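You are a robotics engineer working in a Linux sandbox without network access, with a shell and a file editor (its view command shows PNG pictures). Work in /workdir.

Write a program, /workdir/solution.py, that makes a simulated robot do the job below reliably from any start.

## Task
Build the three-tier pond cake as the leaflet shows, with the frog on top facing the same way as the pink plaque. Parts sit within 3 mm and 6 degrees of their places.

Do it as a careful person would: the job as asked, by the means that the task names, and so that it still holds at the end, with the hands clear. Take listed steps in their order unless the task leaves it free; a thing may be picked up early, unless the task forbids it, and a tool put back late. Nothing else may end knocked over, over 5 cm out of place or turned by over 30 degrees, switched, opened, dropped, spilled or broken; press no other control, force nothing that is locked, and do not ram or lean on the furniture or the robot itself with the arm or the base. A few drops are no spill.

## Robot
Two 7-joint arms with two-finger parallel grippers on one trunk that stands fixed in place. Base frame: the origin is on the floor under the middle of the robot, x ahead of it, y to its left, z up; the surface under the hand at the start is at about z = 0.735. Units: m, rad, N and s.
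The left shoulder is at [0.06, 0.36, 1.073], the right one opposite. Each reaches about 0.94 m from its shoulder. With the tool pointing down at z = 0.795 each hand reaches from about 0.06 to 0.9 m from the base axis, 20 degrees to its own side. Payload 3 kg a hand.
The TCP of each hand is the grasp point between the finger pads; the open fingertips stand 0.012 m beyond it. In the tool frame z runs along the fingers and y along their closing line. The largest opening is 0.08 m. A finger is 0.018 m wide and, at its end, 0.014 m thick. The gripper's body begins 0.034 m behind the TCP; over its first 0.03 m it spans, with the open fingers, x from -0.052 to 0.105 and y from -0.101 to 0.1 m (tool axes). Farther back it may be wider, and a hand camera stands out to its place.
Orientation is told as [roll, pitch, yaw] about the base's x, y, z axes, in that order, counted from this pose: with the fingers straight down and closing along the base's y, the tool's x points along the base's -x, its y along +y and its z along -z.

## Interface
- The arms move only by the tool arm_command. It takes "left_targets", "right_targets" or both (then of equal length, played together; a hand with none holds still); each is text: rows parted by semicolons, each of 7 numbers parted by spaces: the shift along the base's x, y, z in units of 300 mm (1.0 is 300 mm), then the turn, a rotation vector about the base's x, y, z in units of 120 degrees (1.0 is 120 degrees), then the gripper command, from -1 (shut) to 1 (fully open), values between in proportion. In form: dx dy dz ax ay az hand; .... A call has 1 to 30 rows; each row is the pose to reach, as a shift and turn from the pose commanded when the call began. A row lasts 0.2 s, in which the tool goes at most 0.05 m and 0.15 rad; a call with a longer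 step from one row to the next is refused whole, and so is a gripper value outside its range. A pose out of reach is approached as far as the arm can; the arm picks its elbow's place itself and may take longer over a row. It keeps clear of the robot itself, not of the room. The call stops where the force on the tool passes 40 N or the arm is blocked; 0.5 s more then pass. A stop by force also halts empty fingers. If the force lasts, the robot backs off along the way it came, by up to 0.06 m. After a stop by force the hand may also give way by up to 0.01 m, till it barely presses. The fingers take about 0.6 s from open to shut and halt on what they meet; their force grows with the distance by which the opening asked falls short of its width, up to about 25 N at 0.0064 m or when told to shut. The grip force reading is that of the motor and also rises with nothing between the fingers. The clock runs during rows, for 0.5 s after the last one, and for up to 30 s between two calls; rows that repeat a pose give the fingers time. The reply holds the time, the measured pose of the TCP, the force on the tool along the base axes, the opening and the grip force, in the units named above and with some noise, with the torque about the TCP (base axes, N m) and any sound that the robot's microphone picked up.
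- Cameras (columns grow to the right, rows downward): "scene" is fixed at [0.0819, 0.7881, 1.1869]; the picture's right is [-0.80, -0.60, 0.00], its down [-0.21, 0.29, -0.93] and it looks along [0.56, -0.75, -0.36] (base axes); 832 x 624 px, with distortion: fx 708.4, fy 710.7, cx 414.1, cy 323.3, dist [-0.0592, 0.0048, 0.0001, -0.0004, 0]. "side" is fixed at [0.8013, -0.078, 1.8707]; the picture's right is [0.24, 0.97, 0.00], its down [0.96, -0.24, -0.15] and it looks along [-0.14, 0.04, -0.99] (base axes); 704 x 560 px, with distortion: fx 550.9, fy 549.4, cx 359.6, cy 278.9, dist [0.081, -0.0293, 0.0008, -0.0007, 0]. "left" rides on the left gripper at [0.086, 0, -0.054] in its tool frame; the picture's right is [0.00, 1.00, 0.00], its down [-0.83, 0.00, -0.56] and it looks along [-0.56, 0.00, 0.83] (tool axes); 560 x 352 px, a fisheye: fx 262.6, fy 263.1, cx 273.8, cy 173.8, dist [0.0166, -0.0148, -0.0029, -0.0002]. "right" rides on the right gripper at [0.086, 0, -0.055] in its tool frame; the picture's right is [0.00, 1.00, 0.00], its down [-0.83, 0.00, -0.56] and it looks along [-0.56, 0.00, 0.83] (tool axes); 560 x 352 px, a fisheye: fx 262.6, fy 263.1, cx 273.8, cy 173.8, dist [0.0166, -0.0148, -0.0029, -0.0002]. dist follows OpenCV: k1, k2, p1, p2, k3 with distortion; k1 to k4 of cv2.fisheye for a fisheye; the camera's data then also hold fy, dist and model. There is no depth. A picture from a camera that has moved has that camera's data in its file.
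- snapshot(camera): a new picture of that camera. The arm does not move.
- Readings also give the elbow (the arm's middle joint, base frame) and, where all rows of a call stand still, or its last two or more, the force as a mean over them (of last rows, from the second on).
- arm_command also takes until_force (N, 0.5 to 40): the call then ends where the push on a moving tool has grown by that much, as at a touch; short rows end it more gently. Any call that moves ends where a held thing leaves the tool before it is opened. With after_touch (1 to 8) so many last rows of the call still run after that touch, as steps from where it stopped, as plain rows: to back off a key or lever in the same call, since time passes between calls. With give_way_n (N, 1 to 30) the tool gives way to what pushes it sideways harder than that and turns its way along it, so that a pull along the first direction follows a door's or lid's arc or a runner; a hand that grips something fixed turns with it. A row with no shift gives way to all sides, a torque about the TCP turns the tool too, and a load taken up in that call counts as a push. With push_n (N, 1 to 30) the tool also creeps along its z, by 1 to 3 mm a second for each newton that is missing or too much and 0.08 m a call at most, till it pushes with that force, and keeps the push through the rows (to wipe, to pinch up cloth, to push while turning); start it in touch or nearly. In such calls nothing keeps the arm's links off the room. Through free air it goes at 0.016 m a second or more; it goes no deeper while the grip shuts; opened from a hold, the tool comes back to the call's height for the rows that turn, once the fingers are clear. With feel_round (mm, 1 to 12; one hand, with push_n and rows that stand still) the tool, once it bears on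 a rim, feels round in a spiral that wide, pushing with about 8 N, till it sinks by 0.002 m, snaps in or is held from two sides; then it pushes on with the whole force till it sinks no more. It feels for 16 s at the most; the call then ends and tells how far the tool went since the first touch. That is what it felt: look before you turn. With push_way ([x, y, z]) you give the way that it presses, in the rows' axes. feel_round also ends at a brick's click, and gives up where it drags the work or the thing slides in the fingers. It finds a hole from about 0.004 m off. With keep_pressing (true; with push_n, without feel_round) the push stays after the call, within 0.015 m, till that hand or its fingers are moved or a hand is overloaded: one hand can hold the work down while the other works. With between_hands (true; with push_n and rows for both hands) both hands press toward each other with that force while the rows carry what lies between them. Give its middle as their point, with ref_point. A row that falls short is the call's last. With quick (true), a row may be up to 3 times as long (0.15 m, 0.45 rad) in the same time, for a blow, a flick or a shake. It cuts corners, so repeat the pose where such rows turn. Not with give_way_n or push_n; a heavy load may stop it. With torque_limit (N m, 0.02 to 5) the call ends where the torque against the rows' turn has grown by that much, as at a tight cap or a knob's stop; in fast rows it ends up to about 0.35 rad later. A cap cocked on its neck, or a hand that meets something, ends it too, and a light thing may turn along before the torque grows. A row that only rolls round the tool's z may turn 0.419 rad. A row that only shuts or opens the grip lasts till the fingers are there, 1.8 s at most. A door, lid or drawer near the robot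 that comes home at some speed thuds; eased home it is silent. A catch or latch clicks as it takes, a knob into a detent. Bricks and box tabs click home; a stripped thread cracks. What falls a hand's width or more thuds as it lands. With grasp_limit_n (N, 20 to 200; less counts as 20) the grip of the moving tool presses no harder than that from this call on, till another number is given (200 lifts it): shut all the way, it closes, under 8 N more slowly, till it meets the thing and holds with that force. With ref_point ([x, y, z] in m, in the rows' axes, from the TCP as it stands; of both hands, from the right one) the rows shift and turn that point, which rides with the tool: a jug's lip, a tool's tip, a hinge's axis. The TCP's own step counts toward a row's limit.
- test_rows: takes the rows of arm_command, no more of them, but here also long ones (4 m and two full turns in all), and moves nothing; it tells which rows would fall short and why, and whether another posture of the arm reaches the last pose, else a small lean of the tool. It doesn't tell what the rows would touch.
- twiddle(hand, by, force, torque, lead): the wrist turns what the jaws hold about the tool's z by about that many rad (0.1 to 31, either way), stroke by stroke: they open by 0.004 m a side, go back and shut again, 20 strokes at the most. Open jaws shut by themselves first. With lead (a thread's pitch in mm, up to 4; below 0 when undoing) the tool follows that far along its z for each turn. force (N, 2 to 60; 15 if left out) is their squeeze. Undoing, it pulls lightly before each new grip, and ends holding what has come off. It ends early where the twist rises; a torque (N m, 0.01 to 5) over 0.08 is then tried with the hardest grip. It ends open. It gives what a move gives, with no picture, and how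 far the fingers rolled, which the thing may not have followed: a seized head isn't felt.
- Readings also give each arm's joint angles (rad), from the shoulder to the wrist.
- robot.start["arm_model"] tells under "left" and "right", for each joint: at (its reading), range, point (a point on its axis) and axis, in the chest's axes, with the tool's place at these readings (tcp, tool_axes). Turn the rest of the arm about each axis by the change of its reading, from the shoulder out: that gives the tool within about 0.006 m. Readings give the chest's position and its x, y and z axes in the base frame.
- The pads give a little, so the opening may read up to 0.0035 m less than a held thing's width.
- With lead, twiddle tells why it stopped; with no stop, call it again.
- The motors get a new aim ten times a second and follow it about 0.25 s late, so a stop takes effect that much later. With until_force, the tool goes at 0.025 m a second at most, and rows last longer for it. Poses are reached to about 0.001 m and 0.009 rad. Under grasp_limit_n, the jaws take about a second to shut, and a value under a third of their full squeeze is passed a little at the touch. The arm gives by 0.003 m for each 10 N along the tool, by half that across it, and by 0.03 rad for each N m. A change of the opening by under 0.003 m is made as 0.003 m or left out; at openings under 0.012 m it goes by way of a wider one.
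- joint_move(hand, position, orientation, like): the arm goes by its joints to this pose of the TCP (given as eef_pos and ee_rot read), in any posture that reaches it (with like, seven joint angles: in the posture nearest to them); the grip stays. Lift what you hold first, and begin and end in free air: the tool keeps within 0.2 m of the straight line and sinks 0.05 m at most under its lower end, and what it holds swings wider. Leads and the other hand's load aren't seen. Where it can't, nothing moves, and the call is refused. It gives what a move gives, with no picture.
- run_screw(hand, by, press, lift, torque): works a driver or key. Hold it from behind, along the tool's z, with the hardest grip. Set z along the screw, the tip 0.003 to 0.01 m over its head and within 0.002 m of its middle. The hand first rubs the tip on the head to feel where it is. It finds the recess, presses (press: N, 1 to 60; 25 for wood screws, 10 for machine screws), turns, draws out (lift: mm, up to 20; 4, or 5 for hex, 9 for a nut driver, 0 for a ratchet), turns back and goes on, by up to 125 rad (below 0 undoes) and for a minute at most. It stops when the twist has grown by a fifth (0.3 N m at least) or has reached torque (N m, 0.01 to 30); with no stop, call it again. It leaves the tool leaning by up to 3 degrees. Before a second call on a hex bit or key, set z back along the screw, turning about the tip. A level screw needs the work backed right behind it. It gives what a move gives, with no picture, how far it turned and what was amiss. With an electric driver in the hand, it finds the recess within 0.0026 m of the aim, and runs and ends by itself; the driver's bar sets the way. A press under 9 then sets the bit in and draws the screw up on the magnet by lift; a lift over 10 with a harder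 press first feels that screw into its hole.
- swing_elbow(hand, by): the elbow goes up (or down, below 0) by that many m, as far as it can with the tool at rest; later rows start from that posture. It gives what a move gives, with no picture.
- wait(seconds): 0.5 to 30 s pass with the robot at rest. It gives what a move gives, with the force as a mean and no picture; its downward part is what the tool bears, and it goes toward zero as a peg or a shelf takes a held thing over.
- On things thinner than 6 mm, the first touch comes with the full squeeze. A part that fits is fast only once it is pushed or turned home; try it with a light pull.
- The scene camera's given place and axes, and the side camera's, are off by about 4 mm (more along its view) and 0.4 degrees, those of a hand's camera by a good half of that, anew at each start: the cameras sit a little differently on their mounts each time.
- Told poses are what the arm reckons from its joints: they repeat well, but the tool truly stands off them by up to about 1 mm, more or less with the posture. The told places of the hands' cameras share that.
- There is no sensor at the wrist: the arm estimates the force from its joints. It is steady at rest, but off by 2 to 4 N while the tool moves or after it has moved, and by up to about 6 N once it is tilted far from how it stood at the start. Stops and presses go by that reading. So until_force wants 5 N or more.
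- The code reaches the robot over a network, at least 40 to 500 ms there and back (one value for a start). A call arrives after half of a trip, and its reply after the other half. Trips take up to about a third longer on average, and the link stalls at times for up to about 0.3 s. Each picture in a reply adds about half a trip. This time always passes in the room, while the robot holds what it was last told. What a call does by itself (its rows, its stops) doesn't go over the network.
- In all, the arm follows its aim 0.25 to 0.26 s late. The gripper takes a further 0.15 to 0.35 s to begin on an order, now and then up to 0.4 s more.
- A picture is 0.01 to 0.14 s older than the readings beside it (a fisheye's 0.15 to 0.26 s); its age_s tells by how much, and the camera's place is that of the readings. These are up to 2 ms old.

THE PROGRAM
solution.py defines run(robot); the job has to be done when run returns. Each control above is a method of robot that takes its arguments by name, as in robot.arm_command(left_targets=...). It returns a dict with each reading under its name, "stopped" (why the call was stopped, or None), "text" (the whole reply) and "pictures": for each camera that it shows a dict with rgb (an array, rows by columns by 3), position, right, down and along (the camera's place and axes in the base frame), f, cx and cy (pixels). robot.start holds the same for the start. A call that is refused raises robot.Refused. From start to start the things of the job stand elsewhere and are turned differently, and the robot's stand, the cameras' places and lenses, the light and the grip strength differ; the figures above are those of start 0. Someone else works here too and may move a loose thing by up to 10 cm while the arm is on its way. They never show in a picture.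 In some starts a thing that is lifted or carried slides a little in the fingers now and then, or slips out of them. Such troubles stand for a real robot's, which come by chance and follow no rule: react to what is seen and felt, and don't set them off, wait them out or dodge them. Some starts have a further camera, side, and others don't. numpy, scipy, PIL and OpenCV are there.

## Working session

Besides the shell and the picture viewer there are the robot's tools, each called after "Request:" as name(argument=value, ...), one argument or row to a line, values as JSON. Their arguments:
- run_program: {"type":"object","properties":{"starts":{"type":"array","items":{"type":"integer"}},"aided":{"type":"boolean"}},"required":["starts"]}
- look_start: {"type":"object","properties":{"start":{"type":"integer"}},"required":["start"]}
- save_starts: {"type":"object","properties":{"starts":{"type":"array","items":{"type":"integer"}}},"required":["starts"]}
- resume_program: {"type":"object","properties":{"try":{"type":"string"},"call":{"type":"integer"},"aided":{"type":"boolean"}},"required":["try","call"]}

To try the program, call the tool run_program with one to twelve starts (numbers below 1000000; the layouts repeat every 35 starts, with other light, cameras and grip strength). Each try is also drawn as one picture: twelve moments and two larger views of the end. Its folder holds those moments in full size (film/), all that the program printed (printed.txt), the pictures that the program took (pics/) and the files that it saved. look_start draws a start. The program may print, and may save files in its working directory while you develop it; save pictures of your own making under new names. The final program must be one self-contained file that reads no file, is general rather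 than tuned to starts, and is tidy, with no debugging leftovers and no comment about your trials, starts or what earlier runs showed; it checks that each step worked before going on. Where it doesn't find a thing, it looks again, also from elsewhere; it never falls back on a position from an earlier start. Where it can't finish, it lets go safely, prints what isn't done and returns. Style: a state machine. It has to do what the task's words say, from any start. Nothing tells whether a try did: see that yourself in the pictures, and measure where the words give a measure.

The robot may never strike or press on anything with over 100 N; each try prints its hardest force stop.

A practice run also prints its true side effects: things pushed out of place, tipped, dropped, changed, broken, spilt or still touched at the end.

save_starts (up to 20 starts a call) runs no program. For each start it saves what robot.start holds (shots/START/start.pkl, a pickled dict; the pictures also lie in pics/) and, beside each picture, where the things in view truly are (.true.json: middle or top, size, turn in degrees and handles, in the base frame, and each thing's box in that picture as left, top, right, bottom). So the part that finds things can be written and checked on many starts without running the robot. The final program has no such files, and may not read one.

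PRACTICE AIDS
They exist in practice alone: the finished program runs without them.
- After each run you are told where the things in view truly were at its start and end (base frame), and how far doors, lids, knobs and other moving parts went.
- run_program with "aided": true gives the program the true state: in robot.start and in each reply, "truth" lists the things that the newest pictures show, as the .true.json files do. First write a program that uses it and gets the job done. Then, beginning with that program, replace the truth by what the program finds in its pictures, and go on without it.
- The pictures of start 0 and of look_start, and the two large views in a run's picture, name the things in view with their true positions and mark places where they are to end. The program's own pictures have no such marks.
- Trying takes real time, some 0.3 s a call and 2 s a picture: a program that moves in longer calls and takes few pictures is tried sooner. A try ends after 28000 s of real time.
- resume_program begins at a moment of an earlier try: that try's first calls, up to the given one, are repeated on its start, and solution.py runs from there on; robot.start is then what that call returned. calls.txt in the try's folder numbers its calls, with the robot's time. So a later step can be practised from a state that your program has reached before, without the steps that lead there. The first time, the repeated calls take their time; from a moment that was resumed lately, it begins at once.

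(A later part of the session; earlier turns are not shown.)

Request:
run_program(
  starts=[0,1],
)

```text
start 0: the program ran to its end; ended at 197 s after 119 calls; force stops 0; side effects: none; picture: runs/014_start0/film.png
truly, at the start (base frame, m): large show cake middle [0.685, 0.02, 0.771], turned -90.0 degrees; cake pillar middle [0.826, 0.407, 0.765], turned 55.0 degrees; cake pillar middle [0.91, 0.291, 0.765], turned 166.0 degrees; cake pillar middle [0.497, 0.27, 0.765], turned 54.0 degrees; cake pillar middle [0.541, 0.418, 0.765], turned 71.0 degrees; middle cake tier middle [0.726, 0.274, 0.787], turned -89.0 degrees; small cake tier middle [0.875, 0.168, 0.76], turned 46.0 degrees; lily pad middle [0.66, 0.436, 0.742], turned -27.0 degrees; sugar frog middle [0.54, -0.346, 0.754], turned -70.0 degrees; white sugar lily middle [0.822, -0.387, 0.753], turned -168.0 degrees; pink sugar lily middle [0.505, 0.1, 0.755], turned -91.0 degrees; yellow sugar lily middle [0.478, -0.034, 0.755], turned 38.0 degrees; white sugar lily middle [0.675, -0.135, 0.753], turned 15.0 degrees; yellow sugar lily middle [0.528, -0.259, 0.755], turned 44.0 degrees; white sugar lily middle [0.501, 0.183, 0.753], turned 33.0 degrees; pink sugar lily middle [0.511, -0.097, 0.755], turned -45.0 degrees
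truly, at the end (base frame, m): large show cake middle [0.685, 0.02, 0.771], turned -90.0 degrees; cake pillar middle [0.826, 0.407, 0.765], turned 55.0 degrees; cake pillar middle [0.91, 0.291, 0.765], turned 166.0 degrees; cake pillar middle [0.497, 0.27, 0.765], turned 54.0 degrees; cake pillar middle [0.541, 0.418, 0.765], turned 71.0 degrees; middle cake tier middle [0.726, 0.274, 0.787], turned -89.0 degrees; small cake tier middle [0.875, 0.168, 0.76], turned 46.0 degrees; lily pad middle [0.66, 0.436, 0.742], turned -27.0 degrees; sugar frog middle [0.54, -0.346, 0.754], turned -70.0 degrees; white sugar lily middle [0.822, -0.387, 0.753], turned -168.0 degrees; pink sugar lily middle [0.505, 0.1, 0.755], turned -91.0 degrees; yellow sugar lily middle [0.478, -0.034, 0.755], turned 38.0 degrees; white sugar lily middle [0.675, -0.135, 0.753], turned 15.0 degrees; yellow sugar lily middle [0.528, -0.259, 0.755], turned 44.0 degrees; white sugar lily middle [0.501, 0.183, 0.753], turned 33.0 degrees; pink sugar lily middle [0.511, -0.097, 0.755], turned -45.0 degrees
 from 285 v48 q 1.10 [824.9, 406.8, 735.0] ax [0.0, 0.0, 1.0] yaw 0
    identify white lily at [605.0, -415.0, 735.0] from 166 v75 q 0.40 [604.9, -415.3, 735.0] ax [0.0, 0.0, 1.0] yaw 45
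    identify white lily at [821.0, -391.0, 735.0] from 167 v79 q 0.31 [820.6, -387.8, 735.0] ax [0.0, 0.0, 1.0] yaw 120
    identify white lily at [497.0, 177.0, 735.0] from 162 v84 q 0.38 [501.2, 182.9, 735.0] ax [0.0, 0.0, 1.0] yaw 141
    identify white lily at [673.0, -131.0, 735.0] from 166 v89 q 0.65 [674.7, -135.8, 735.0] ax [0.0, 0.0, 1.0] yaw 123
    identify bulrush at [749.0, -295.0, 755.0] from 201 v59 q 1.12 [748.4, -298.3, 741.0] ax [0.0, 0.0, 1.0] yaw -0
    identify bulrush at [748.0, -298.0, 755.0] from 203 v59 q 1.12 [748.4, -298.3, 741.0] ax [0.0, 0.0, 1.0] yaw -0
PART middle tier [726.2, 272.1, 735.0] ax [0.0, 0.0, 1.0] yaw 0
PART small tier [872.1, 167.5, 735.0] ax [0.0, 0.0, 1.0] yaw -0
PART lily pad [657.1, 434.1, 735.0] ax [0.0, 0.0, 1.0] yaw -0
PART frog [540.0, -347.2, 735.0] ax [0.0, 0.0, 1.0] yaw -159
PART bulrush [749.0, -234.7, 741.0] ax [0.0, 0.0, 1.0] yaw -0
PART bulrush [748.7, -363.5, 741.0] ax [0.0, 0.0, 1.0] yaw 0
PART pink lily [504.9, 98.2, 735.0] ax [0.0, 0.0, 1.0] yaw 16
PART pink lily [511.2, -98.7, 735.0] ax [0.0, 0.0, 1.0] yaw -117
PART pink lily [531.5, -38.2, 735.0] ax [0.0, 0.0, 1.0] yaw 104
PART yellow lily [528.3, -260.2, 735.0] ax [0.0, 0.0, 1.0] yaw 151
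PART yellow lily [478.9, -35.8, 735.0] ax [0.0, 0.0, 1.0] yaw 146
PART pillar [539.8, 417.5, 735.0] ax [0.0, 0.0, 1.0] yaw 0
PART pillar [496.8, 271.2, 735.0] ax [0.0, 0.0, 1.0] yaw 0
PART pillar [907.3, 291.3, 735.0] ax [0.0, 0.0, 1.0] yaw 0
PART pillar [824.9, 406.8, 735.0] ax [0.0, 0.0, 1.0] yaw 0
PART white lily [604.9, -415.3, 735.0] ax [0.0, 0.0, 1.0] yaw 45
PART white lily [820.6, -387.8, 735.0] ax [0.0, 0.0, 1.0] yaw 120
PART white lily [501.2, 182.9, 735.0] ax [0.0, 0.0, 1.0] yaw 141
PART white lily [674.7, -135.8, 735.0] ax [0.0, 0.0, 1.0] yaw 123
PART bulrush [748.4, -298.3, 741.0] ax [0.0, 0.0, 1.0] yaw -0
MISSING {}
[118 t193 cpu29] finish 
Not done: pillar (step 2), pillar (step 2), pillar (step 2), pillar (step 2), bulrush (step 3), bulrush (step 3), bulrush (step 3), pink lily (step 4), pink lily (step 4), pink lily (step 4), yellow lily (step 4), yellow lily (step 4), middle tier (step 5), white lily (step 6), white lily (step 6), white lily (step 6), white lily (step 6), small tier (step 7), lily pad (step 8), frog (step 9).
calls 120 wall 240 in calls 212

start 1: the program ran to its end; ended at 434 s after 264 calls; force stops 0; side effects: none; picture: runs/014_start1/film.png
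truly, at the start (base frame, m): large show cake middle [0.584, 0.014, 0.771], turned -88.0 degrees; cake pillar middle [0.635, 0.421, 0.765], turned 2.0 degrees; cake pillar middle [0.779, 0.419, 0.765], turned 174.0 degrees; cake pillar middle [0.741, 0.185, 0.765], turned -157.0 degrees; cake pillar middle [0.784, 0.15, 0.765], turned 30.0 degrees; middle cake tier middle [0.593, 0.269, 0.787], turned 90.0 degrees; small cake tier middle [0.381, 0.3, 0.76], turned 83.0 degrees; lily pad middle [0.568, 0.441, 0.742], turned -136.0 degrees; sugar frog middle [0.422, -0.188, 0.754], turned -105.0 degrees; white sugar lily middle [0.673, -0.434, 0.753], turned 135.0 degrees; pink sugar lily middle [0.404, -0.054, 0.755], turned -54.0 degrees; yellow sugar lily middle [0.391, -0.121, 0.755], turned -124.0 degrees; white sugar lily middle [0.462, -0.316, 0.753], turned 158.0 degrees; yellow sugar lily middle [0.397, 0.083, 0.755], turned 3.0 degrees; white sugar lily middle [0.627, -0.433, 0.753], turned 116.0 degrees; pink sugar lily middle [0.438, -0.258, 0.755], turned -35.0 degrees
truly, at the end (base frame, m): large show cake middle [0.584, 0.014, 0.771], turned -88.0 degrees; cake pillar middle [0.635, 0.421, 0.765], turned 2.0 degrees; cake pillar middle [0.779, 0.419, 0.765], turned 174.0 degrees; cake pillar middle [0.741, 0.185, 0.765], turned -157.0 degrees; cake pillar middle [0.784, 0.15, 0.765], turned 30.0 degrees; middle cake tier middle [0.593, 0.269, 0.787], turned 90.0 degrees; small cake tier middle [0.381, 0.3, 0.76], turned 83.0 degrees; lily pad middle [0.568, 0.441, 0.742], turned -136.0 degrees; sugar frog middle [0.422, -0.188, 0.754], turned -105.0 degrees; white sugar lily middle [0.673, -0.434, 0.753], turned 135.0 degrees; pink sugar lily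 middle [0.404, -0.054, 0.755], turned -54.0 degrees; yellow sugar lily middle [0.391, -0.121, 0.755], turned -124.0 degrees; white sugar lily middle [0.462, -0.316, 0.753], turned 158.0 degrees; yellow sugar lily middle [0.397, 0.083, 0.755], turned 3.0 degrees; white sugar lily middle [0.627, -0.433, 0.753], turned 116.0 degrees; pink sugar lily middle [0.438, -0.258, 0.755], turned -35.0 degrees
, -167.0, 735.0] from 159 v59 q 0.44 [422.9, -188.0, 735.0] ax [0.0, 0.0, 1.0] yaw 165
    identify frog at [423.0, -188.0, 735.0] from 161 v59 q 0.44 [422.9, -188.0, 735.0] ax [0.0, 0.0, 1.0] yaw 165
    identify frog at [413.0, -215.0, 735.0] from 160 v63 q 0.20 [416.7, -197.7, 773.0] ax [0.0, 0.0, -1.0] yaw -23
    identify frog at [441.0, -175.0, 735.0] from 168 v59 q 0.44 [423.0, -188.0, 735.0] ax [0.0, 0.0, 1.0] yaw 165
    identify frog at [423.0, -188.0, 735.0] from 161 v59 q 0.44 [422.9, -188.0, 735.0] ax [0.0, 0.0, 1.0] yaw 165
    identify frog at [441.0, -207.0, 735.0] from 161 v79 q 0.46 [423.4, -188.2, 735.0] ax [0.0, 0.0, 1.0] yaw 164
    identify frog at [423.0, -188.0, 735.0] from 165 v79 q 0.46 [423.4, -188.2, 735.0] ax [0.0, 0.0, 1.0] yaw 164
PART middle tier [593.0, 271.4, 735.0] ax [0.0, 0.0, 1.0] yaw 0
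PART small tier [382.6, 300.3, 735.0] ax [0.0, 0.0, 1.0] yaw 0
PART lily pad [568.7, 440.4, 735.0] ax [0.0, 0.0, 1.0] yaw -0
PART bulrush [649.4, -296.7, 741.0] ax [0.0, 0.0, 1.0] yaw -0
PART bulrush [649.0, -360.7, 741.0] ax [0.0, 0.0, 1.0] yaw -0
PART pink lily [440.1, -257.6, 735.0] ax [0.0, 0.0, 1.0] yaw 72
PART pink lily [405.7, -54.6, 735.0] ax [0.0, 0.0, 1.0] yaw -127
PART pink lily [709.4, -271.5, 735.0] ax [0.0, 0.0, 1.0] yaw 64
PART yellow lily [398.4, 82.9, 735.0] ax [0.0, 0.0, 1.0] yaw 111
PART yellow lily [393.0, -119.9, 735.0] ax [0.0, 0.0, 1.0] yaw 163
PART pillar [783.7, 149.1, 735.0] ax [0.0, 0.0, 1.0] yaw 0
PART pillar [777.9, 417.5, 735.0] ax [0.0, 0.0, 1.0] yaw 0
PART pillar [740.7, 183.9, 735.0] ax [0.0, 0.0, 1.0] yaw -0
PART pillar [634.5, 420.5, 735.0] ax [0.0, 0.0, 1.0] yaw -0
PART white lily [674.0, -433.6, 735.0] ax [0.0, 0.0, 1.0] yaw 63
PART white lily [490.0, -196.1, 735.0] ax [0.0, 0.0, 1.0] yaw -155
PART white lily [463.0, -316.2, 735.0] ax [0.0, 0.0, 1.0] yaw -95
PART white lily [627.9, -432.5, 735.0] ax [0.0, 0.0, 1.0] yaw -137
PART bulrush [649.5, -234.3, 741.0] ax [0.0, 0.0, 1.0] yaw -0
PART frog [423.4, -188.2, 735.0] ax [0.0, 0.0, 1.0] yaw 164
MISSING {}
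[262 t422 cpu62] finish 
Not done: pillar (step 2), pillar (step 2), pillar (step 2), pillar (step 2), bulrush (step 3), bulrush (step 3), bulrush (step 3), pink lily (step 4), pink lily (step 4), pink lily (step 4), yellow lily (step 4), yellow lily (step 4), middle tier (step 5), white lily (step 6), white lily (step 6), white lily (step 6), white lily (step 6), small tier (step 7), lily pad (step 8), frog (step 9).
calls 265 wall 519 in calls 461
```

```bash
cd /workdir; ls; wc -l src/*.py dev/*.py solution.py; cat dev/build.sh
```

```text
__pycache__
dev
pics
runs
shots
solution.py
src
start0
    93 src/a_base.py
   149 src/b_view.py
   131 src/c_shape.py
   139 src/d_fit.py
   144 src/e_parts.py
   155 src/f_arm.py
   360 src/g_world.py
   300 src/h_plan.py
   339 src/i_job.py
    67 dev/bench.py
    16 dev/bench2.py
    48 dev/cam.py
    66 dev/collect1.py
    50 dev/common.py
    43 dev/exp_elbow.py
    45 dev/exp_model.py
    38 dev/explore_base.py
    33 dev/fitmodel.py
    20 dev/holes0.py
     9 dev/joints.py
    19 dev/lay.py
    25 dev/layouts.py
    39 dev/m_all.py
    32 dev/m_all2.py
    19 dev/m_all3.py
    25 dev/m_cake.py
    24 dev/m_frog.py
    23 dev/m_leaf.py
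    22 dev/m_lily.py
    22 dev/m_lily2.py
    44 dev/m_parts.py
    31 dev/m_room.py
    15 dev/m_rush.py
     4 dev/m_rush_model.py
    13 dev/mont.py
    18 dev/prof.py
    44 dev/recorder.py
    16 dev/room0.py
    11 dev/show_parts.py
     7 dev/survey_only.py
    10 dev/t1.py
    12 dev/t_bal.py
    18 dev/t_dbg.py
    21 dev/t_dbg2.py
    38 dev/t_id.py
    11 dev/t_id2.py
     9 dev/t_id3.py
    15 dev/t_id4.py
    17 dev/t_id5.py
    13 dev/t_id6.py
    12 dev/t_lens.py
    13 dev/t_lens2.py
    67 dev/t_plan.py
    14 dev/t_r.py
    14 dev/t_room.py
    33 dev/t_scan.py
     8 dev/t_why.py
    88 dev/trace.py
  1949 solution.py
  5060 total
#!/bin/bash
# usage: build.sh [extra files]; writes solution.py = src + extras + recorder
cd /workdir; cat src/*.py "$@" dev/recorder.py > solution.py; python -m py_compile solution.py && wc -l solution.py
```

```bash
cd /workdir; cat src/a_base.py src/b_view.py src/c_shape.py
```

```text
"""Builds the three-tier pond cake of the leaflet with two arms and their hand cameras."""
import itertools
from collections import namedtuple
from dataclasses import dataclass, replace
from functools import cached_property

import cv2
import numpy as np
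from scipy import ndimage
from scipy.linalg import expm
from scipy.optimize import linear_sum_assignment
from scipy.spatial.transform import Rotation

MM = 0.001
DEG = np.pi / 180
UP = np.array([0.0, 0.0, 1.0])
TABLE_Z = 0.735
HANDS = ("left", "right")


class Trouble(Exception):
    """A step did not work out."""


# ---------------------------------------------------------------- geometry

def unit(v):
    return v / (np.linalg.norm(v, axis=-1, keepdims=True) + 1e-12)


def dot(a, b):
    return (a * b).sum(-1)


def turn(vector):
    return Rotation.from_rotvec(vector).as_matrix()


def euler(order, *angles):
    """Rotations about the turning axes, in this order, for arrays of angles."""
    angles = np.stack(np.broadcast_arrays(*angles), -1)
    return Rotation.from_euler(order, angles.reshape(-1, len(order))).as_matrix().reshape(angles.shape[:-1] + (3, 3))


def heading(angle):
    """The level unit vector(s) at this angle from the base's x."""
    return np.stack([np.cos(angle), np.sin(angle), np.zeros_like(angle)], -1)


def wrap(angle):
    return (angle + np.pi) % (2 * np.pi) - np.pi


def frame(position=(0, 0, 0), rotation=np.eye(3)):
    """A pose, or an array of them, as 4 x 4 matrices."""
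    f = np.zeros(np.broadcast_shapes(np.shape(position)[:-1], rotation.shape[:-2]) + (4, 4))
    f[..., :3, :3], f[..., :3, 3], f[..., 3, 3] = rotation, position, 1
    return f


def standing(x, y, z, yaw=0.0):
    return frame((x, y, z), turn(UP * yaw))


def apply(f, points):
    """The points (n x 3) of a frame, or of each of an array of frames, in the frame's parent."""
    return points @ np.swapaxes(f[..., :3, :3], -1, -2) + f[..., None, :3, 3]


def shifted(f, shift):
    return frame(f[..., :3, 3] + shift, f[..., :3, :3])


def at_height(f, z):
    return shifted(f, UP * (z - f[2, 3]))


def yaw_of(f):
    return np.arctan2(f[1, 0], f[0, 0])


def gap(a, b):
    """The level distance between two points."""
    return float(np.hypot(a[0] - b[0], a[1] - b[1]))


def grid(*axes):
    return np.stack(np.meshgrid(*axes, indexing="ij"), -1)


def tool_axes(yaw, tilt, roll=0.0):
    """The tool's axes. At yaw 0 the camera is on the robot's side; a positive tilt lowers it."""
    return euler("ZYX", yaw, np.negative(tilt), roll) @ np.diag([-1.0, 1.0, -1.0])


# ---------------------------------------------------------------- pictures

# Hue from, hue to (degrees), least and greatest saturation.
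COLOURS = {
    "teal": (155, 200, 0.22, 1.0),
    "white": (0, 360, 0.0, 0.33),
    "yellow": (42, 66, 0.55, 1.0),
    "pink": (310, 360, 0.18, 1.0),
    "green": (75, 150, 0.25, 1.0),
    "brown": (3, 30, 0.45, 1.0),
}
SHARP = 0.6


def told_pose(picture):
    u, _, v = np.linalg.svd(np.array([picture["right"], picture["down"], picture["along"]], float).T)
    return frame(picture["position"], u @ v)


class View:
    """A picture with its camera's pose and lens."""

    def __init__(self, picture, hand, tool, opening, mount=np.eye(4)):
        self.told = told_pose(picture)
        self.pose = self.told @ mount
        self.hand, self.tool, self.opening = hand, tool, opening
        self.rgb = np.asarray(picture["rgb"], np.uint8)
        self.focal = np.array([picture["f"], picture.get("fy", picture["f"])])
        self.centre = np.array([picture["cx"], picture["cy"]])
        self.dist = np.r_[picture.get("dist", []), np.zeros(5)][:5]
        self.fisheye = picture.get("model") == "fisheye"
        self.grains = {}

    @property
    def eye(self):
        return self.pose[:3, 3]

    def _bend(self, t):
        k = self.dist
        if self.fisheye:
            return 1 + t * (k[0] + t * (k[1] + t * (k[2] + t * k[3])))
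        return 1 + t * (k[0] + t * (k[1] + t * k[4]))

    def project(self, points, pose=None):
        pose = self.pose if pose is None else pose
        c = (points - pose[:3, 3]) @ pose[:3, :3]
        r = np.hypot(c[..., 0], c[..., 1]) + 1e-12
        angle = np.minimum(np.arctan2(r, c[..., 2]), 1.35 if self.fisheye else 0.9)
        ideal = angle if self.fisheye else np.tan(angle)
        return c[..., :2] * (ideal * self._bend(ideal ** 2) / r)[..., None] * self.focal + self.centre

    def ray(self, pixels):
        n = (np.asarray(pixels, float) - self.centre) / self.focal
        bent = ideal = np.linalg.norm(n, axis=-1, keepdims=True) + 1e-12
        for _ in range(10):
            ideal = bent / self._bend(np.minimum(ideal, 1.35) ** 2)
        angle = ideal if self.fisheye else np.arctan(ideal)
        return np.concatenate([n / bent * np.sin(angle), np.cos(angle)], -1) @ self.pose[:3, :3].T

    def on_level(self, pixels, z):
        ray = self.ray(pixels)
        return self.eye + ray * ((z - self.eye[2]) / ray[..., 2:])

    @staticmethod
    def sample(image, pixels):
        """The image's values at these pixels (any shape of array), 0 outside it."""
        flat = np.asarray(pixels, np.float32).reshape(-1, 2)
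        padded = np.zeros((-(-len(flat) // 1024) * 1024 + 1024, 2), np.float32)
        padded[:len(flat)] = flat
        values = cv2.remap(image, padded.reshape(-1, 1024, 2), None, cv2.INTER_LINEAR)
        return values.reshape((-1,) + image.shape[2:])[:len(flat)].reshape(pixels.shape[:-1] + image.shape[2:])

    @cached_property
    def valid(self):
        """1 where the picture shows the room and not the lens's rim or the own hand."""
        height, width = self.rgb.shape[:2]
        mask = np.zeros((height, width), np.uint8)
        mask[2:-2, 2:-2] = 1
        if self.fisheye:
            off = (grid(np.arange(width), np.arange(height)) - self.centre) / self.focal
            mask[np.linalg.norm(off, axis=-1).T > 1.04] = 0
        if self.tool is not None:
            for corners in hand_outline(self.opening):
                hull = cv2.convexHull(np.round(self.project(apply(self.tool, corners))).astype(np.int32))
                cv2.fillConvexPoly(mask, hull, 0)
        return mask.astype(np.float32)

    @cached_property
    def tensor(self):
        """The structure tensor of the picture, in units of what counts as a faint edge."""
        image = cv2.GaussianBlur(np.sqrt(self.rgb.astype(np.float32) + 16), (0, 0), 0.6)
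        gx, gy = cv2.Scharr(image, -1, 1, 0) / 32, cv2.Scharr(image, -1, 0, 1) / 32
        tensor = np.dstack([dot(gx, gx) - dot(gy, gy), 2 * dot(gx, gy), dot(gx, gx) + dot(gy, gy)])
        lit = (self.valid > 0) & (self.rgb.min(2) < 250)
        return tensor * self.valid[..., None] / (4 * np.percentile(tensor[..., 2][lit], 40) + 0.012)

    @cached_property
    def ridges(self):
        """The crest of each edge as a vector at twice the angle of its normal; all clear edges are equally strong."""
        doubled, strength = unit(self.tensor[..., :2]), np.sqrt(self.tensor[..., 2])
        across = 1.3 * heading(np.arctan2(doubled[..., 1], doubled[..., 0]) / 2)[..., :2]
        pixels = np.dstack(np.indices(strength.shape, np.float32)[::-1])
        beside = sum(cv2.remap(strength, pixels + side * across, None, cv2.INTER_LINEAR) for side in (1, -1)) / 2
        return 2 * doubled * np.clip((strength - beside) / (0.25 * strength + 0.5), 0, 1)[..., None]

    def grain(self, blur):
        """The ridges, blurred by so many pixels."""
        if blur not in self.grains:
            self.grains[blur] = cv2.GaussianBlur(self.ridges, (0, 0), blur) * np.sqrt(blur / SHARP)
        return self.grains[blur]

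    @cached_property
    def busy(self):
        """How strongly edges of several directions meet round each pixel."""
        spread = cv2.GaussianBlur(self.tensor / (self.tensor[..., 2:] + 3), (0, 0), 4)
        return spread[..., 2] - np.hypot(spread[..., 0], spread[..., 1])

    @cached_property
    def colours(self):
        """A mask for each colour, with the picture's commonest pale tint taken for grey."""
        image = cv2.GaussianBlur(self.rgb.astype(np.float32) / 255, (0, 0), 0.7)
        lit = (image.min(2) > 0.15) & (image.max(2) < 0.96) & (self.valid > 0)
        tints = np.log(image[lit][:, ::2] / image[lit][:, 1:2])
        counts, reds, blues = np.histogram2d(*tints.T, 40, [[-0.2, 0.3], [-0.3, 0.2]])
        red, blue = np.unravel_index(ndimage.gaussian_filter(counts, 1.5).argmax(), counts.shape)
        image /= np.exp([reds[red:red + 2].mean(), 0, blues[blue:blue + 2].mean()])
        hue, saturation, value = cv2.split(cv2.cvtColor(image, cv2.COLOR_RGB2HSV))
        return {name: (hue >= first) & (hue <= last) & (saturation >= least) & (saturation <= most) & (value > 0.06)
                for name, (first, last, least, most) in COLOURS.items()}

    def colour(self, name):
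        return self.colours[name] * self.valid

    def shows(self, points):
        return self.sample(self.valid, self.project(points)) > 0.9


def hand_outline(opening):
    """Point sets, in the tool's frame, whose hulls cover the hand in its own camera's picture."""
    half = opening / 2 / MM
    sets = [grid([-22, 23], [y, y + 26], [-34, -50]) for y in range(-104, 104, 26)]
    for side in (1, -1):
        y = side * half
        pad = grid([-10, 11], [y - side, y + side * 16], [13.5, -6]).reshape(-1, 3)
        root = grid([-13, 13], [y + side * 10, y + side * 28], [-20, -40]).reshape(-1, 3)
        sets += [pad, np.r_[grid([-10, 11], [y + side * 8, y + side * 17], [-4]).reshape(-1, 3), root]]
    return [s.reshape(-1, 3) * MM for s in sets]


# ---------------------------------------------------------------- shapes

# A solid is the unit ball, cylinder or cube under a linear map. Its sizes are given in millimetres.
Solid = namedtuple("Solid", "form map weight")
ROUND = {"egg": (1, 1, 1), "drum": (1, 1, 0), "disc": (1, 1, 0), "block": (0, 0, 0)}
Outline = namedtuple("Outline", "points tangents weights")


def solid(form, middle, half, axes=np.eye(3), weight=1.0):
    return Solid(form, frame(np.multiply(middle, MM), axes * np.multiply(half, MM)), weight)


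def drum(radius, low, high, at=(0, 0), weight=1.0):
    return solid("drum", (*at, (low + high) / 2), (radius, radius, (high - low) / 2), weight=weight)


def block(x, y, z, weight=1.0):
    """A block from its ranges along the axes."""
    return solid("block", np.mean([x, y, z], 1), np.ptp([x, y, z], axis=1) / 2, weight=weight)


def disc(radius, height, at=(0, 0), weight=1.0):
    """A round mark on a level face."""
    return solid("disc", (*at, height), (radius, radius, 0.01), weight=weight)


def ring_of(count, radius, first=0.0):
    return radius * heading(first + np.arange(count) * 2 * np.pi / count)[:, :2]


def circle(count):
    angles = np.arange(count) * 2 * np.pi / count
    return heading(angles), heading(angles + np.pi / 2) * 2 * np.pi / count


def stroke(middle, direction, count):
    steps = (np.arange(count) + 0.5) * 2 / count - 1
    return middle + steps[:, None] * direction, np.tile(direction * 2 / count, (count, 1))


class Shape:
    """A union of solids, and the lines that it shows in a picture."""

    def __init__(self, solids):
        self.solids = solids
        self.maps = np.array([s.map for s in solids])
        self.half = np.linalg.norm(self.maps[:, :3, :3], axis=1)
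        self.unmaps = np.linalg.inv(self.maps)
        self.round = np.array([ROUND[s.form] for s in solids])[:, None]
        self.core = np.array([1 - 0.2 * MM / half if s.form != "disc" else np.full(3, 1e-3)
                              for s, half in zip(solids, self.half)])[:, None]
        self.rough_outlines = {}

    def hides(self, eye, points):
        """Which of the points lie behind the shape or in it, seen from the eye."""
        start = apply(self.unmaps, eye[None]) / self.core
        way = apply(self.unmaps, points) / self.core - start + 1e-9
        a, b, c = (dot(u * self.round, v) for u, v in ((way, way), (start, way), (start, start)))
        a = a + 1e-9
        square = b * b - a * (c - 1)
        root = np.sqrt(np.maximum(square, 0))
        enter = np.maximum((-b - root) / a, ((-np.sign(way) - start) / way).max(-1))
        leave = np.minimum((-b + root) / a, ((np.sign(way) - start) / way).min(-1))
        return ((square > 0) & (enter < np.minimum(leave, 1)) & (leave > 0)).any(0)

    @staticmethod
    def _lines(form, half, eye):
        """Points and tangents on the lines of a unit solid."""
        def count(size):
            return int(np.clip(size / (2.5 * MM), 2, 14 + size / (12 * MM)))

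        points, tangents = circle(3 * count(half[0] + half[1]) + 4)
        if form == "egg":
            basis = np.linalg.svd(eye[None])[2][1:] * np.sqrt(max(1 - 1 / (eye @ eye), 0))
            return [(eye / (eye @ eye) + points[:, :2] @ basis, tangents[:, :2] @ basis)]
        if form == "disc":
            return [(points, tangents)]
        if form == "block":
            axes = np.eye(3)
            return [stroke(u * axes[k - 1] + v * axes[k - 2], axes[k], count(2 * half[k]))
                    for k in range(3) for u in (-1, 1) for v in (-1, 1)]
        toward, spread = np.arctan2(eye[1], eye[0]), np.arccos(1 / max(np.hypot(eye[0], eye[1]), 1))
        return ([(points + end * UP, tangents) for end in (-1, 1)]
                + [stroke(heading(toward + side * spread), UP, count(2 * half[2])) for side in (-1, 1) if spread])

    def outline(self, eye):
        """The lines that an eye at this place in the shape's frame sees."""
        parts = [(apply(s.map, points), tangents @ s.map[:3, :3].T, np.full(len(points), s.weight))
                 for s, half, there in zip(self.solids, self.half, apply(self.unmaps, eye[None])[:, 0]) if s.weight
                 for points, tangents in self._lines(s.form, half, there)]
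        points, tangents, weights = (np.concatenate(column) for column in zip(*parts))
        seen = ~self.hides(eye, points)
        return Outline(points[seen], tangents[seen], weights[seen])

    def rough_outline(self, eye):
        """The outline for an eye in about that direction."""
        key = tuple(np.round(unit(eye) * 5).astype(int))
        if key not in self.rough_outlines:
            self.rough_outlines[key] = self.outline(unit(np.array(key, float)) * 0.25)
        return self.rough_outlines[key]

    def surface(self, spacing):
        """Points that cover the surface."""
        points = []
        for s, half in zip(self.solids, self.half):
            ticks = [np.linspace(-1, 1, int(2 * size / spacing) + 2 + is_round)
                     for size, is_round in zip(half, ROUND[s.form])]
            faces = [grid(*ticks[:k], [-1.0, 1.0], *ticks[k + 1:]).reshape(-1, 3) for k in range(3)]
            cube, is_round = np.unique(np.concatenate(faces), axis=0), np.array(ROUND[s.form], bool)
            if is_round.any():
                cube[:, is_round] = unit(cube[:, is_round]) * abs(cube[:, is_round]).max(1, keepdims=True)
            points.append(apply(s.map, cube))
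        return np.concatenate(points)

    @cached_property
    def skin(self):
        return self.surface(2 * MM)

    @cached_property
    def hull(self):
        """Fewer points on the surface."""
        points = self.surface(6 * MM)
        return points[np.unique(np.round(points / (5 * MM)), axis=0, return_index=True)[1]]

    @cached_property
    def ball(self):
        """The middle and the radius of a ball round the shape."""
        middle = (self.hull.min(0) + self.hull.max(0)) / 2
        return middle, np.linalg.norm(self.hull - middle, axis=1).max() + 3 * MM
```

```bash
cd /workdir; cat src/d_fit.py src/e_parts.py
```

```text
# ---------------------------------------------------------------- fitting shapes to pictures

def slide(direction, spread):
    """A freedom of a fit: a shift of about this spread."""
    freedom = np.zeros((4, 4))
    freedom[:3, 3] = np.multiply(direction, spread)
    return freedom


def pivot(axis, point, spread):
    """A freedom of a fit: a turn of about this spread."""
    freedom = np.zeros((4, 4))
    freedom[:3, :3] = np.cross(np.eye(3), np.multiply(axis, spread))
    freedom[:3, 3] = -freedom[:3, :3] @ point
    return freedom


def slides(spreads, axes=np.eye(3)):
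    return [slide(axis, spread) for axis, spread in zip(axes.T, spreads)]


def pivots(spreads, point, axes=np.eye(3)):
    return [pivot(axis, point, spread) for axis, spread in zip(axes.T, spreads)]


def motion(freedoms, amounts):
    return expm(np.tensordot(amounts, freedoms, 1))


class Trace:
    """The lines of a shape at a pose as they lie in one view."""

    def __init__(self, view, shape, pose, cover=(), rough=False):
        eye = (view.eye - pose[:3, 3]) @ pose[:3, :3]
        outline = shape.rough_outline(eye) if rough else shape.outline(eye)
        self.view, self.points = view, apply(pose, outline.points)
        self.pixels = view.project(self.points)
        tangents = (view.project(self.points + 0.1 * outline.tangents @ pose[:3, :3].T) - self.pixels) * 10
        self.normals = unit(tangents[:, ::-1] * (1, -1))
        self.whole = np.linalg.norm(tangents, axis=1) * outline.weights
        self.lengths = self.whole * (view.sample(view.valid, self.pixels) > 0.9)
        for other in cover:
            self.lengths = self.lengths * ~other.hides(view.eye, self.points)
        self.doubled = np.c_[self.normals[:, 0] ** 2 - self.normals[:, 1] ** 2, 2 * self.normals.prod(1)]

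    def moves(self, shifts):
        """The pixels by which each point moves with each of these shifts of the shape."""
        rates = (self.view.project(self.points + np.eye(3)[:, None] * MM) - self.pixels) / MM
        return (shifts.astype(np.float32) @ rates.reshape(3, -1).astype(np.float32)).reshape(len(shifts), -1, 2)

    def agreement(self, blur, shifts=np.zeros((1, 3))):
        """The length of line that the picture bears out, for each of these shifts."""
        found = self.view.sample(self.view.grain(blur), self.pixels.astype(np.float32) + self.moves(shifts))
        return found.reshape(len(shifts), -1) @ (self.doubled * self.lengths[:, None]).ravel().astype(np.float32)

    def misses(self, reach):
        """How far across each line the picture's nearest edge lies, and how much that counts."""
        steps = np.arange(-2.5 * reach - 0.5, 2.5 * reach + 1, 0.5)
        across = self.pixels[:, None] + steps[:, None] * self.normals[:, None]
        strength = np.sqrt(np.maximum(dot(self.view.sample(self.view.tensor, across)[..., :2], self.doubled[:, None]), 0))
        before, here, after = strength[:, :-2], strength[:, 1:-1], strength[:, 2:]
        miss = steps[1:-1] + 0.25 * (before - after) / np.minimum(before + after - 2 * here, -1e-9)
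        trust = ((here >= before) & (here > after)) * here ** 2 / (here ** 2 + 1) * np.exp(-0.5 * (miss / reach) ** 2)
        best = np.arange(len(trust)), trust.argmax(1)
        return np.clip(miss[best], steps[0], steps[-1]), trust[best] * self.lengths / 3

    def rates(self, freedoms):
        """How many pixels each line moves across itself with each freedom."""
        moved = self.view.project(self.points + 0.01 * apply(np.array(freedoms), self.points))
        return dot(moved - self.pixels, self.normals).T * 100


def solve(rows, amounts):
    """The next amounts of a fit's freedoms, from (rates, misses, weights) of its traces."""
    rates, misses, weights = (np.concatenate(column) for column in zip(*rows))
    normal = rates.T @ (rates * weights[:, None]) + np.eye(len(amounts))
    return amounts + np.linalg.solve(normal, rates.T @ (weights * misses) - amounts)


def refine(views, shape, pose, freedoms, cover=(), reaches=(2.5, 2, 1.5, 1.2, 1)):
    """The pose near the given one at which the shape's lines lie best on the pictures' edges."""
    amounts = np.zeros(len(freedoms))
    for reach in reaches:
        traces = [Trace(view, shape, motion(freedoms, amounts) @ pose, cover) for view in views]
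        amounts = solve([(t.rates(freedoms), *t.misses(reach)) for t in traces], amounts)
    return motion(freedoms, amounts) @ pose


Match = namedtuple("Match", "pose quality shown")


def judge(views, shape, pose, cover=(), blur=SHARP):
    """The share of the shape's lines that the pictures bear out, in their worst direction, and the share in sight."""
    traces = [Trace(view, shape, pose, cover) for view in views]
    borne = np.concatenate([dot(t.view.sample(t.view.grain(blur), t.pixels), t.doubled) for t in traces])
    directions = heading(np.arange(8) * np.pi / 8)[:, :2]
    weights = np.concatenate([t.lengths[:, None] * (t.normals @ directions.T) ** 2 for t in traces])
    return Match(pose, (borne @ weights / (weights.sum(0) + 1)).min(),
                 max(t.lengths.sum() / (t.whole.sum() + 1e-6) for t in traces))


def search(views, shape, poses, shifts, blur, rough=True):
    """Each pose moved by its best shift, with how well it fits there; the best come first."""
    found = []
    for pose in poses:
        traces = [Trace(view, shape, pose, rough=rough) for view in views]
        total = sum(t.agreement(blur, shifts) for t in traces) / (sum(t.lengths.sum() for t in traces) + 1e-6)
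        found.append((total.max(), shifted(pose, shifts[total.argmax()])))
    return sorted(found, key=lambda item: -item[0])


def square(half, step, axes=np.eye(3)[:2]):
    ticks = np.arange(-round(half / step), round(half / step) + 1) * step
    return grid(ticks, ticks).reshape(-1, 2) @ axes


def calibrate(views, shape, pose):
    """Finds how each hand's camera sits on its mount, with the pose of a shape that both cameras see."""
    loose = slides([0.005] * 2) + [pivot(UP, pose[:3, 3], 2 * DEG)]
    play = slides([0.002, 0.002, 0.003]) + pivots([0.3 * DEG] * 3, np.zeros(3))
    amounts, nearby = np.zeros(15), square(0.01, 0.001)
    for reach in (None, None, 2, 1.5, 1.2, 1, 0):
        mounts = {hand: motion(play, amounts[first:first + 6]) for hand, first in zip(HANDS, (3, 9))}
        found, rows = motion(loose, amounts[:3]) @ pose, []
        for view in views:
            view.pose = view.told @ mounts[view.hand]
            trace = Trace(view, shape, found)
            rates = np.zeros((len(trace.points), 15))
            columns = np.r_[0:3, np.arange(6) + 3 + 6 * HANDS.index(view.hand)]
            rates[:, columns] = trace.rates(loose + [-view.pose @ f @ np.linalg.inv(view.pose) for f in play])
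            if reach:
                rows.append((rates, *trace.misses(reach)))
            else:
                best = trace.agreement(1.2, nearby).argmax()
                rows.append((rates, dot(trace.moves(nearby[[best]])[0], trace.normals), trace.lengths / 30))
        amounts = solve(rows, amounts)
    return found, mounts


# ---------------------------------------------------------------- the parts (in millimetres, z from the foot, x to the front)

def sleeves(places, height, outer, inner):
    return [mark for at in places for mark in (disc(outer, height, at), disc(inner, height - 1, at, 0.5))]


def egg_pair(x, y, z, half):
    return [solid("egg", (x, side * y, z), half) for side in (1, -1)]


def lily_shape(scale):
    petals = [solid("egg", (*(radius * scale * heading(angle))[:2], height - 3 * (1 - scale)),
                    (8.8 * scale, 3.4 * scale, 1.1), euler("ZY", angle, -rise * DEG))
              for count, first, radius, height, rise in ((10, 0, 11.4, 26.3, 32), (8, 0, 8.2, 28.8, 54), (6, 17, 4.6, 29.4, 73))
              for angle in (first + np.arange(count) * 360 / count) * DEG]
    return Shape([drum(2.25, 0, 15), drum(12.7 * scale, 15, 22, weight=0.7),
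                  solid("egg", (0, 0, 29.4), np.array([3.3, 3.3, 2.3]) * scale)] + petals)


def outer_holes(*angles):
    return 88 * heading(np.array(angles) * DEG)[:, :2]


PILLAR_HOLES = ring_of(4, 42.5, 45 * DEG)
TIER_HOLES = ring_of(4, 42)
RACK_HOLES = grid([-64, 0, 64], [-96, -32, 32, 96]).reshape(-1, 2)
PILLAR_RACK_HOLES = grid([-105], [480, 536, 592, 648]).reshape(-1, 2)
RACK_HEIGHT = 21
LEAFLET_LEAN = euler("Y", 30 * DEG)


@dataclass(eq=False)
class Kind:
    """A kind of thing. The lengths are in metres."""
    name: str
    shape: Shape
    least: float             # the quality of a fit from which it counts as seen
    colour: str = ""
    width: float = 0.0       # of its body, where it is gripped
    body: tuple = (0, 0)     # from where to where along its axis it is that wide
    grip: float = 0.0        # the TCP's place on its axis
    pin: float = 0.0         # how far it sinks into its seat
    repeat: float = 0.0      # the turn about its axis after which it looks the same; 0 where it is round
    keyed: bool = False      # whether its turn matters at its seat
    topples: bool = True
    sight: float = 0.36      # the distance up to which a picture tells how it lies
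    fringe: float = 0.0      # how far soft tips stand out from its body


CAKE = Kind("large cake", Shape(
    [drum(126, 0, 8, weight=0.3), drum(108.9, 8, 69.6, weight=0.3), drum(104, 8, 70.5, weight=0)]
    + sleeves(PILLAR_HOLES, 71.7, 8.1, 4.8)
    + sleeves(outer_holes(0, 50, -50, 100, -100, 148, -148, 180), 71.7, 5.6, 2.4)), 0.25, "teal")
RACKS = Kind("racks", Shape(
    [block((-86, 86), (-118, 118), (0, 20)), block((-123, -87), (459, 669), (0, 20))]
    + [block((x - 11, x + 11), (y - 11, y + 11), (0, 2), 0.2) for x, y in ((-97, 0), (97, 0), (-134, 564), (-76, 564))]
    + [disc(3.1, 20.1, at) for at in RACK_HOLES] + [disc(5.2, 20.1, at) for at in PILLAR_RACK_HOLES]), 0.3)
LEAFLET = Kind("leaflet", Shape(
    [solid("block", LEAFLET_LEAN @ (0, 0, 149) + (0, 0, 2.8), (0.3, 210, 149), LEAFLET_LEAN)]), 0.4)

PILLAR = Kind("pillar", Shape(
    [drum(4.2, 0, 15), drum(10.3, 15, 18, weight=0.6), drum(9, 18, 58, weight=0.6), drum(10, 58, 59.5, weight=0),
     disc(10.3, 61), disc(5.5, 61, weight=0.4), disc(4.2, 59.6)]),
    0.5, "white", 0.020, (0.015, 0.061), 0.045, 0.015)
BULRUSH = Kind("bulrush", Shape(
    [drum(2.2, 0, 15, weight=0.5), drum(6, 15, 15.6), drum(2, 15.6, 45.5), drum(6.3, 45.5, 72.4),
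     drum(2.9, 41.6, 76.4, weight=0.5)]),
    0.5, "brown", 0.013, (0.042, 0.076), 0.061, 0.015)
PINK_LILY = Kind("pink lily", lily_shape(1), 0.36, "pink", 0.027, (0.015, 0.039), 0.032, 0.015, 180 * DEG,
                 sight=0.21, fringe=0.0055)
YELLOW_LILY = replace(PINK_LILY, name="yellow lily", colour="yellow")
WHITE_LILY = Kind("white lily", lily_shape(0.81), 0.24, "white", 0.022, (0.015, 0.037), 0.032, 0.015, 180 * DEG,
                  sight=0.19, fringe=0.0043)
MIDDLE_TIER = Kind("middle tier", Shape(
    [drum(65.7, 10, 14.6, weight=0.3), drum(58.3, 14.6, 56, weight=0.5), drum(11.1, 56, 90), drum(4.7, 90, 103.6)]
    + [drum(4.2, 0, 10, at, 0) for at in PILLAR_HOLES] + sleeves(TIER_HOLES, 57.4, 5.4, 2.4)),
    0.4, "white", 0.022, (0.057, 0.090), 0.080, 0.010, 90 * DEG, keyed=True, topples=False)
SMALL_TIER = Kind("small tier", Shape([drum(27.5, 0, 4, weight=0.3), drum(25.7, 4, 35.6), drum(3.6, 35.6, 51)]),
                  0.42, "pink", 0.055, (0, 0.036), 0.025, 0.015)
LILY_PAD = Kind("lily pad", Shape(
    [drum(24, 0, 2.5, weight=0), disc(25.2, 0, weight=0.5), disc(26, 14, weight=0.7), disc(24.1, 15, weight=0.7),
     disc(23.9, 3, weight=0.5), disc(4.6, 3.2)]),
    0.55, "green", 0.053, (0, 0.015), 0.015, 0.015)
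FROG = Kind("frog", Shape(
    [solid("egg", (-0.3, 0, 9.8), (13.1, 13.8, 12.2)), solid("egg", (3.6, 0, 25.3), (11.6, 13.3, 7.6)),
     solid("egg", (11.3, 0, 10), (1.4, 8.4, 8.3))]
    + egg_pair(-1.5, 13.3, 5.8, (9.4, 4.6, 6.8)) + egg_pair(13.3, 11, 0.9, (4.4, 3.3, 2.8))
    + egg_pair(4.4, 7.4, 33.4, [4.7] * 3) + egg_pair(6.2, 7.4, 34, [3.9] * 3) + egg_pair(9, 7.4, 34.3, [1.7] * 3)),
    0.45, "green", 0.031, (0, 0.038), 0.030, 0.012, 360 * DEG, keyed=True)
PARTS = (MIDDLE_TIER, SMALL_TIER, LILY_PAD, FROG, BULRUSH, PINK_LILY, YELLOW_LILY, PILLAR, WHITE_LILY)

# The leaflet: the step, the part, what it is set on, its places on the cake and the height of its foot.
STEPS = (
    (2, PILLAR, CAKE, PILLAR_HOLES, 56),
    (3, BULRUSH, CAKE, outer_holes(148, 180, -148), 56),
    (4, PINK_LILY, CAKE, outer_holes(0, 100, -100), 56),
    (4, YELLOW_LILY, CAKE, outer_holes(50, -50), 56),
    (5, MIDDLE_TIER, CAKE, [(0, 0)], 107),
    (6, WHITE_LILY, MIDDLE_TIER, TIER_HOLES, 149),
    (7, SMALL_TIER, MIDDLE_TIER, [(0, 0)], 197),
    (8, LILY_PAD, SMALL_TIER, [(0, 0)], 233),
    (9, FROG, LILY_PAD, [(0, 0)], 236),
)


@dataclass(eq=False)
class Thing:
    kind: Kind
    pose: np.ndarray

    @property
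    def middle(self):
        """The middle of its body."""
        return self.pose[:3, 3] + self.pose[:3, 2] * np.mean(self.kind.body)

    @property
    def upright(self):
        return self.pose[2, 2] > 0.7

    @property
    def lying(self):
        return abs(self.pose[2, 2]) <= 0.7

    def hides(self, eye, points):
        """Which of the points lie behind it, seen from the eye."""
        local = apply(np.linalg.inv(self.pose), np.vstack([eye, points]))
        eye, points = local[0], local[1:]
        middle, radius = self.kind.shape.ball
        hidden = np.linalg.norm(np.cross(unit(points - eye), middle - eye), axis=1) < radius
        if hidden.any():
            hidden[hidden] = self.kind.shape.hides(eye, points[hidden])
        return hidden


@dataclass(eq=False)
class Seat:
    """A place on the cake, and the part that has been seen to sit there."""
    step: int
    kind: Kind
    carrier: Kind
    place: np.ndarray
    part: Thing = None
```

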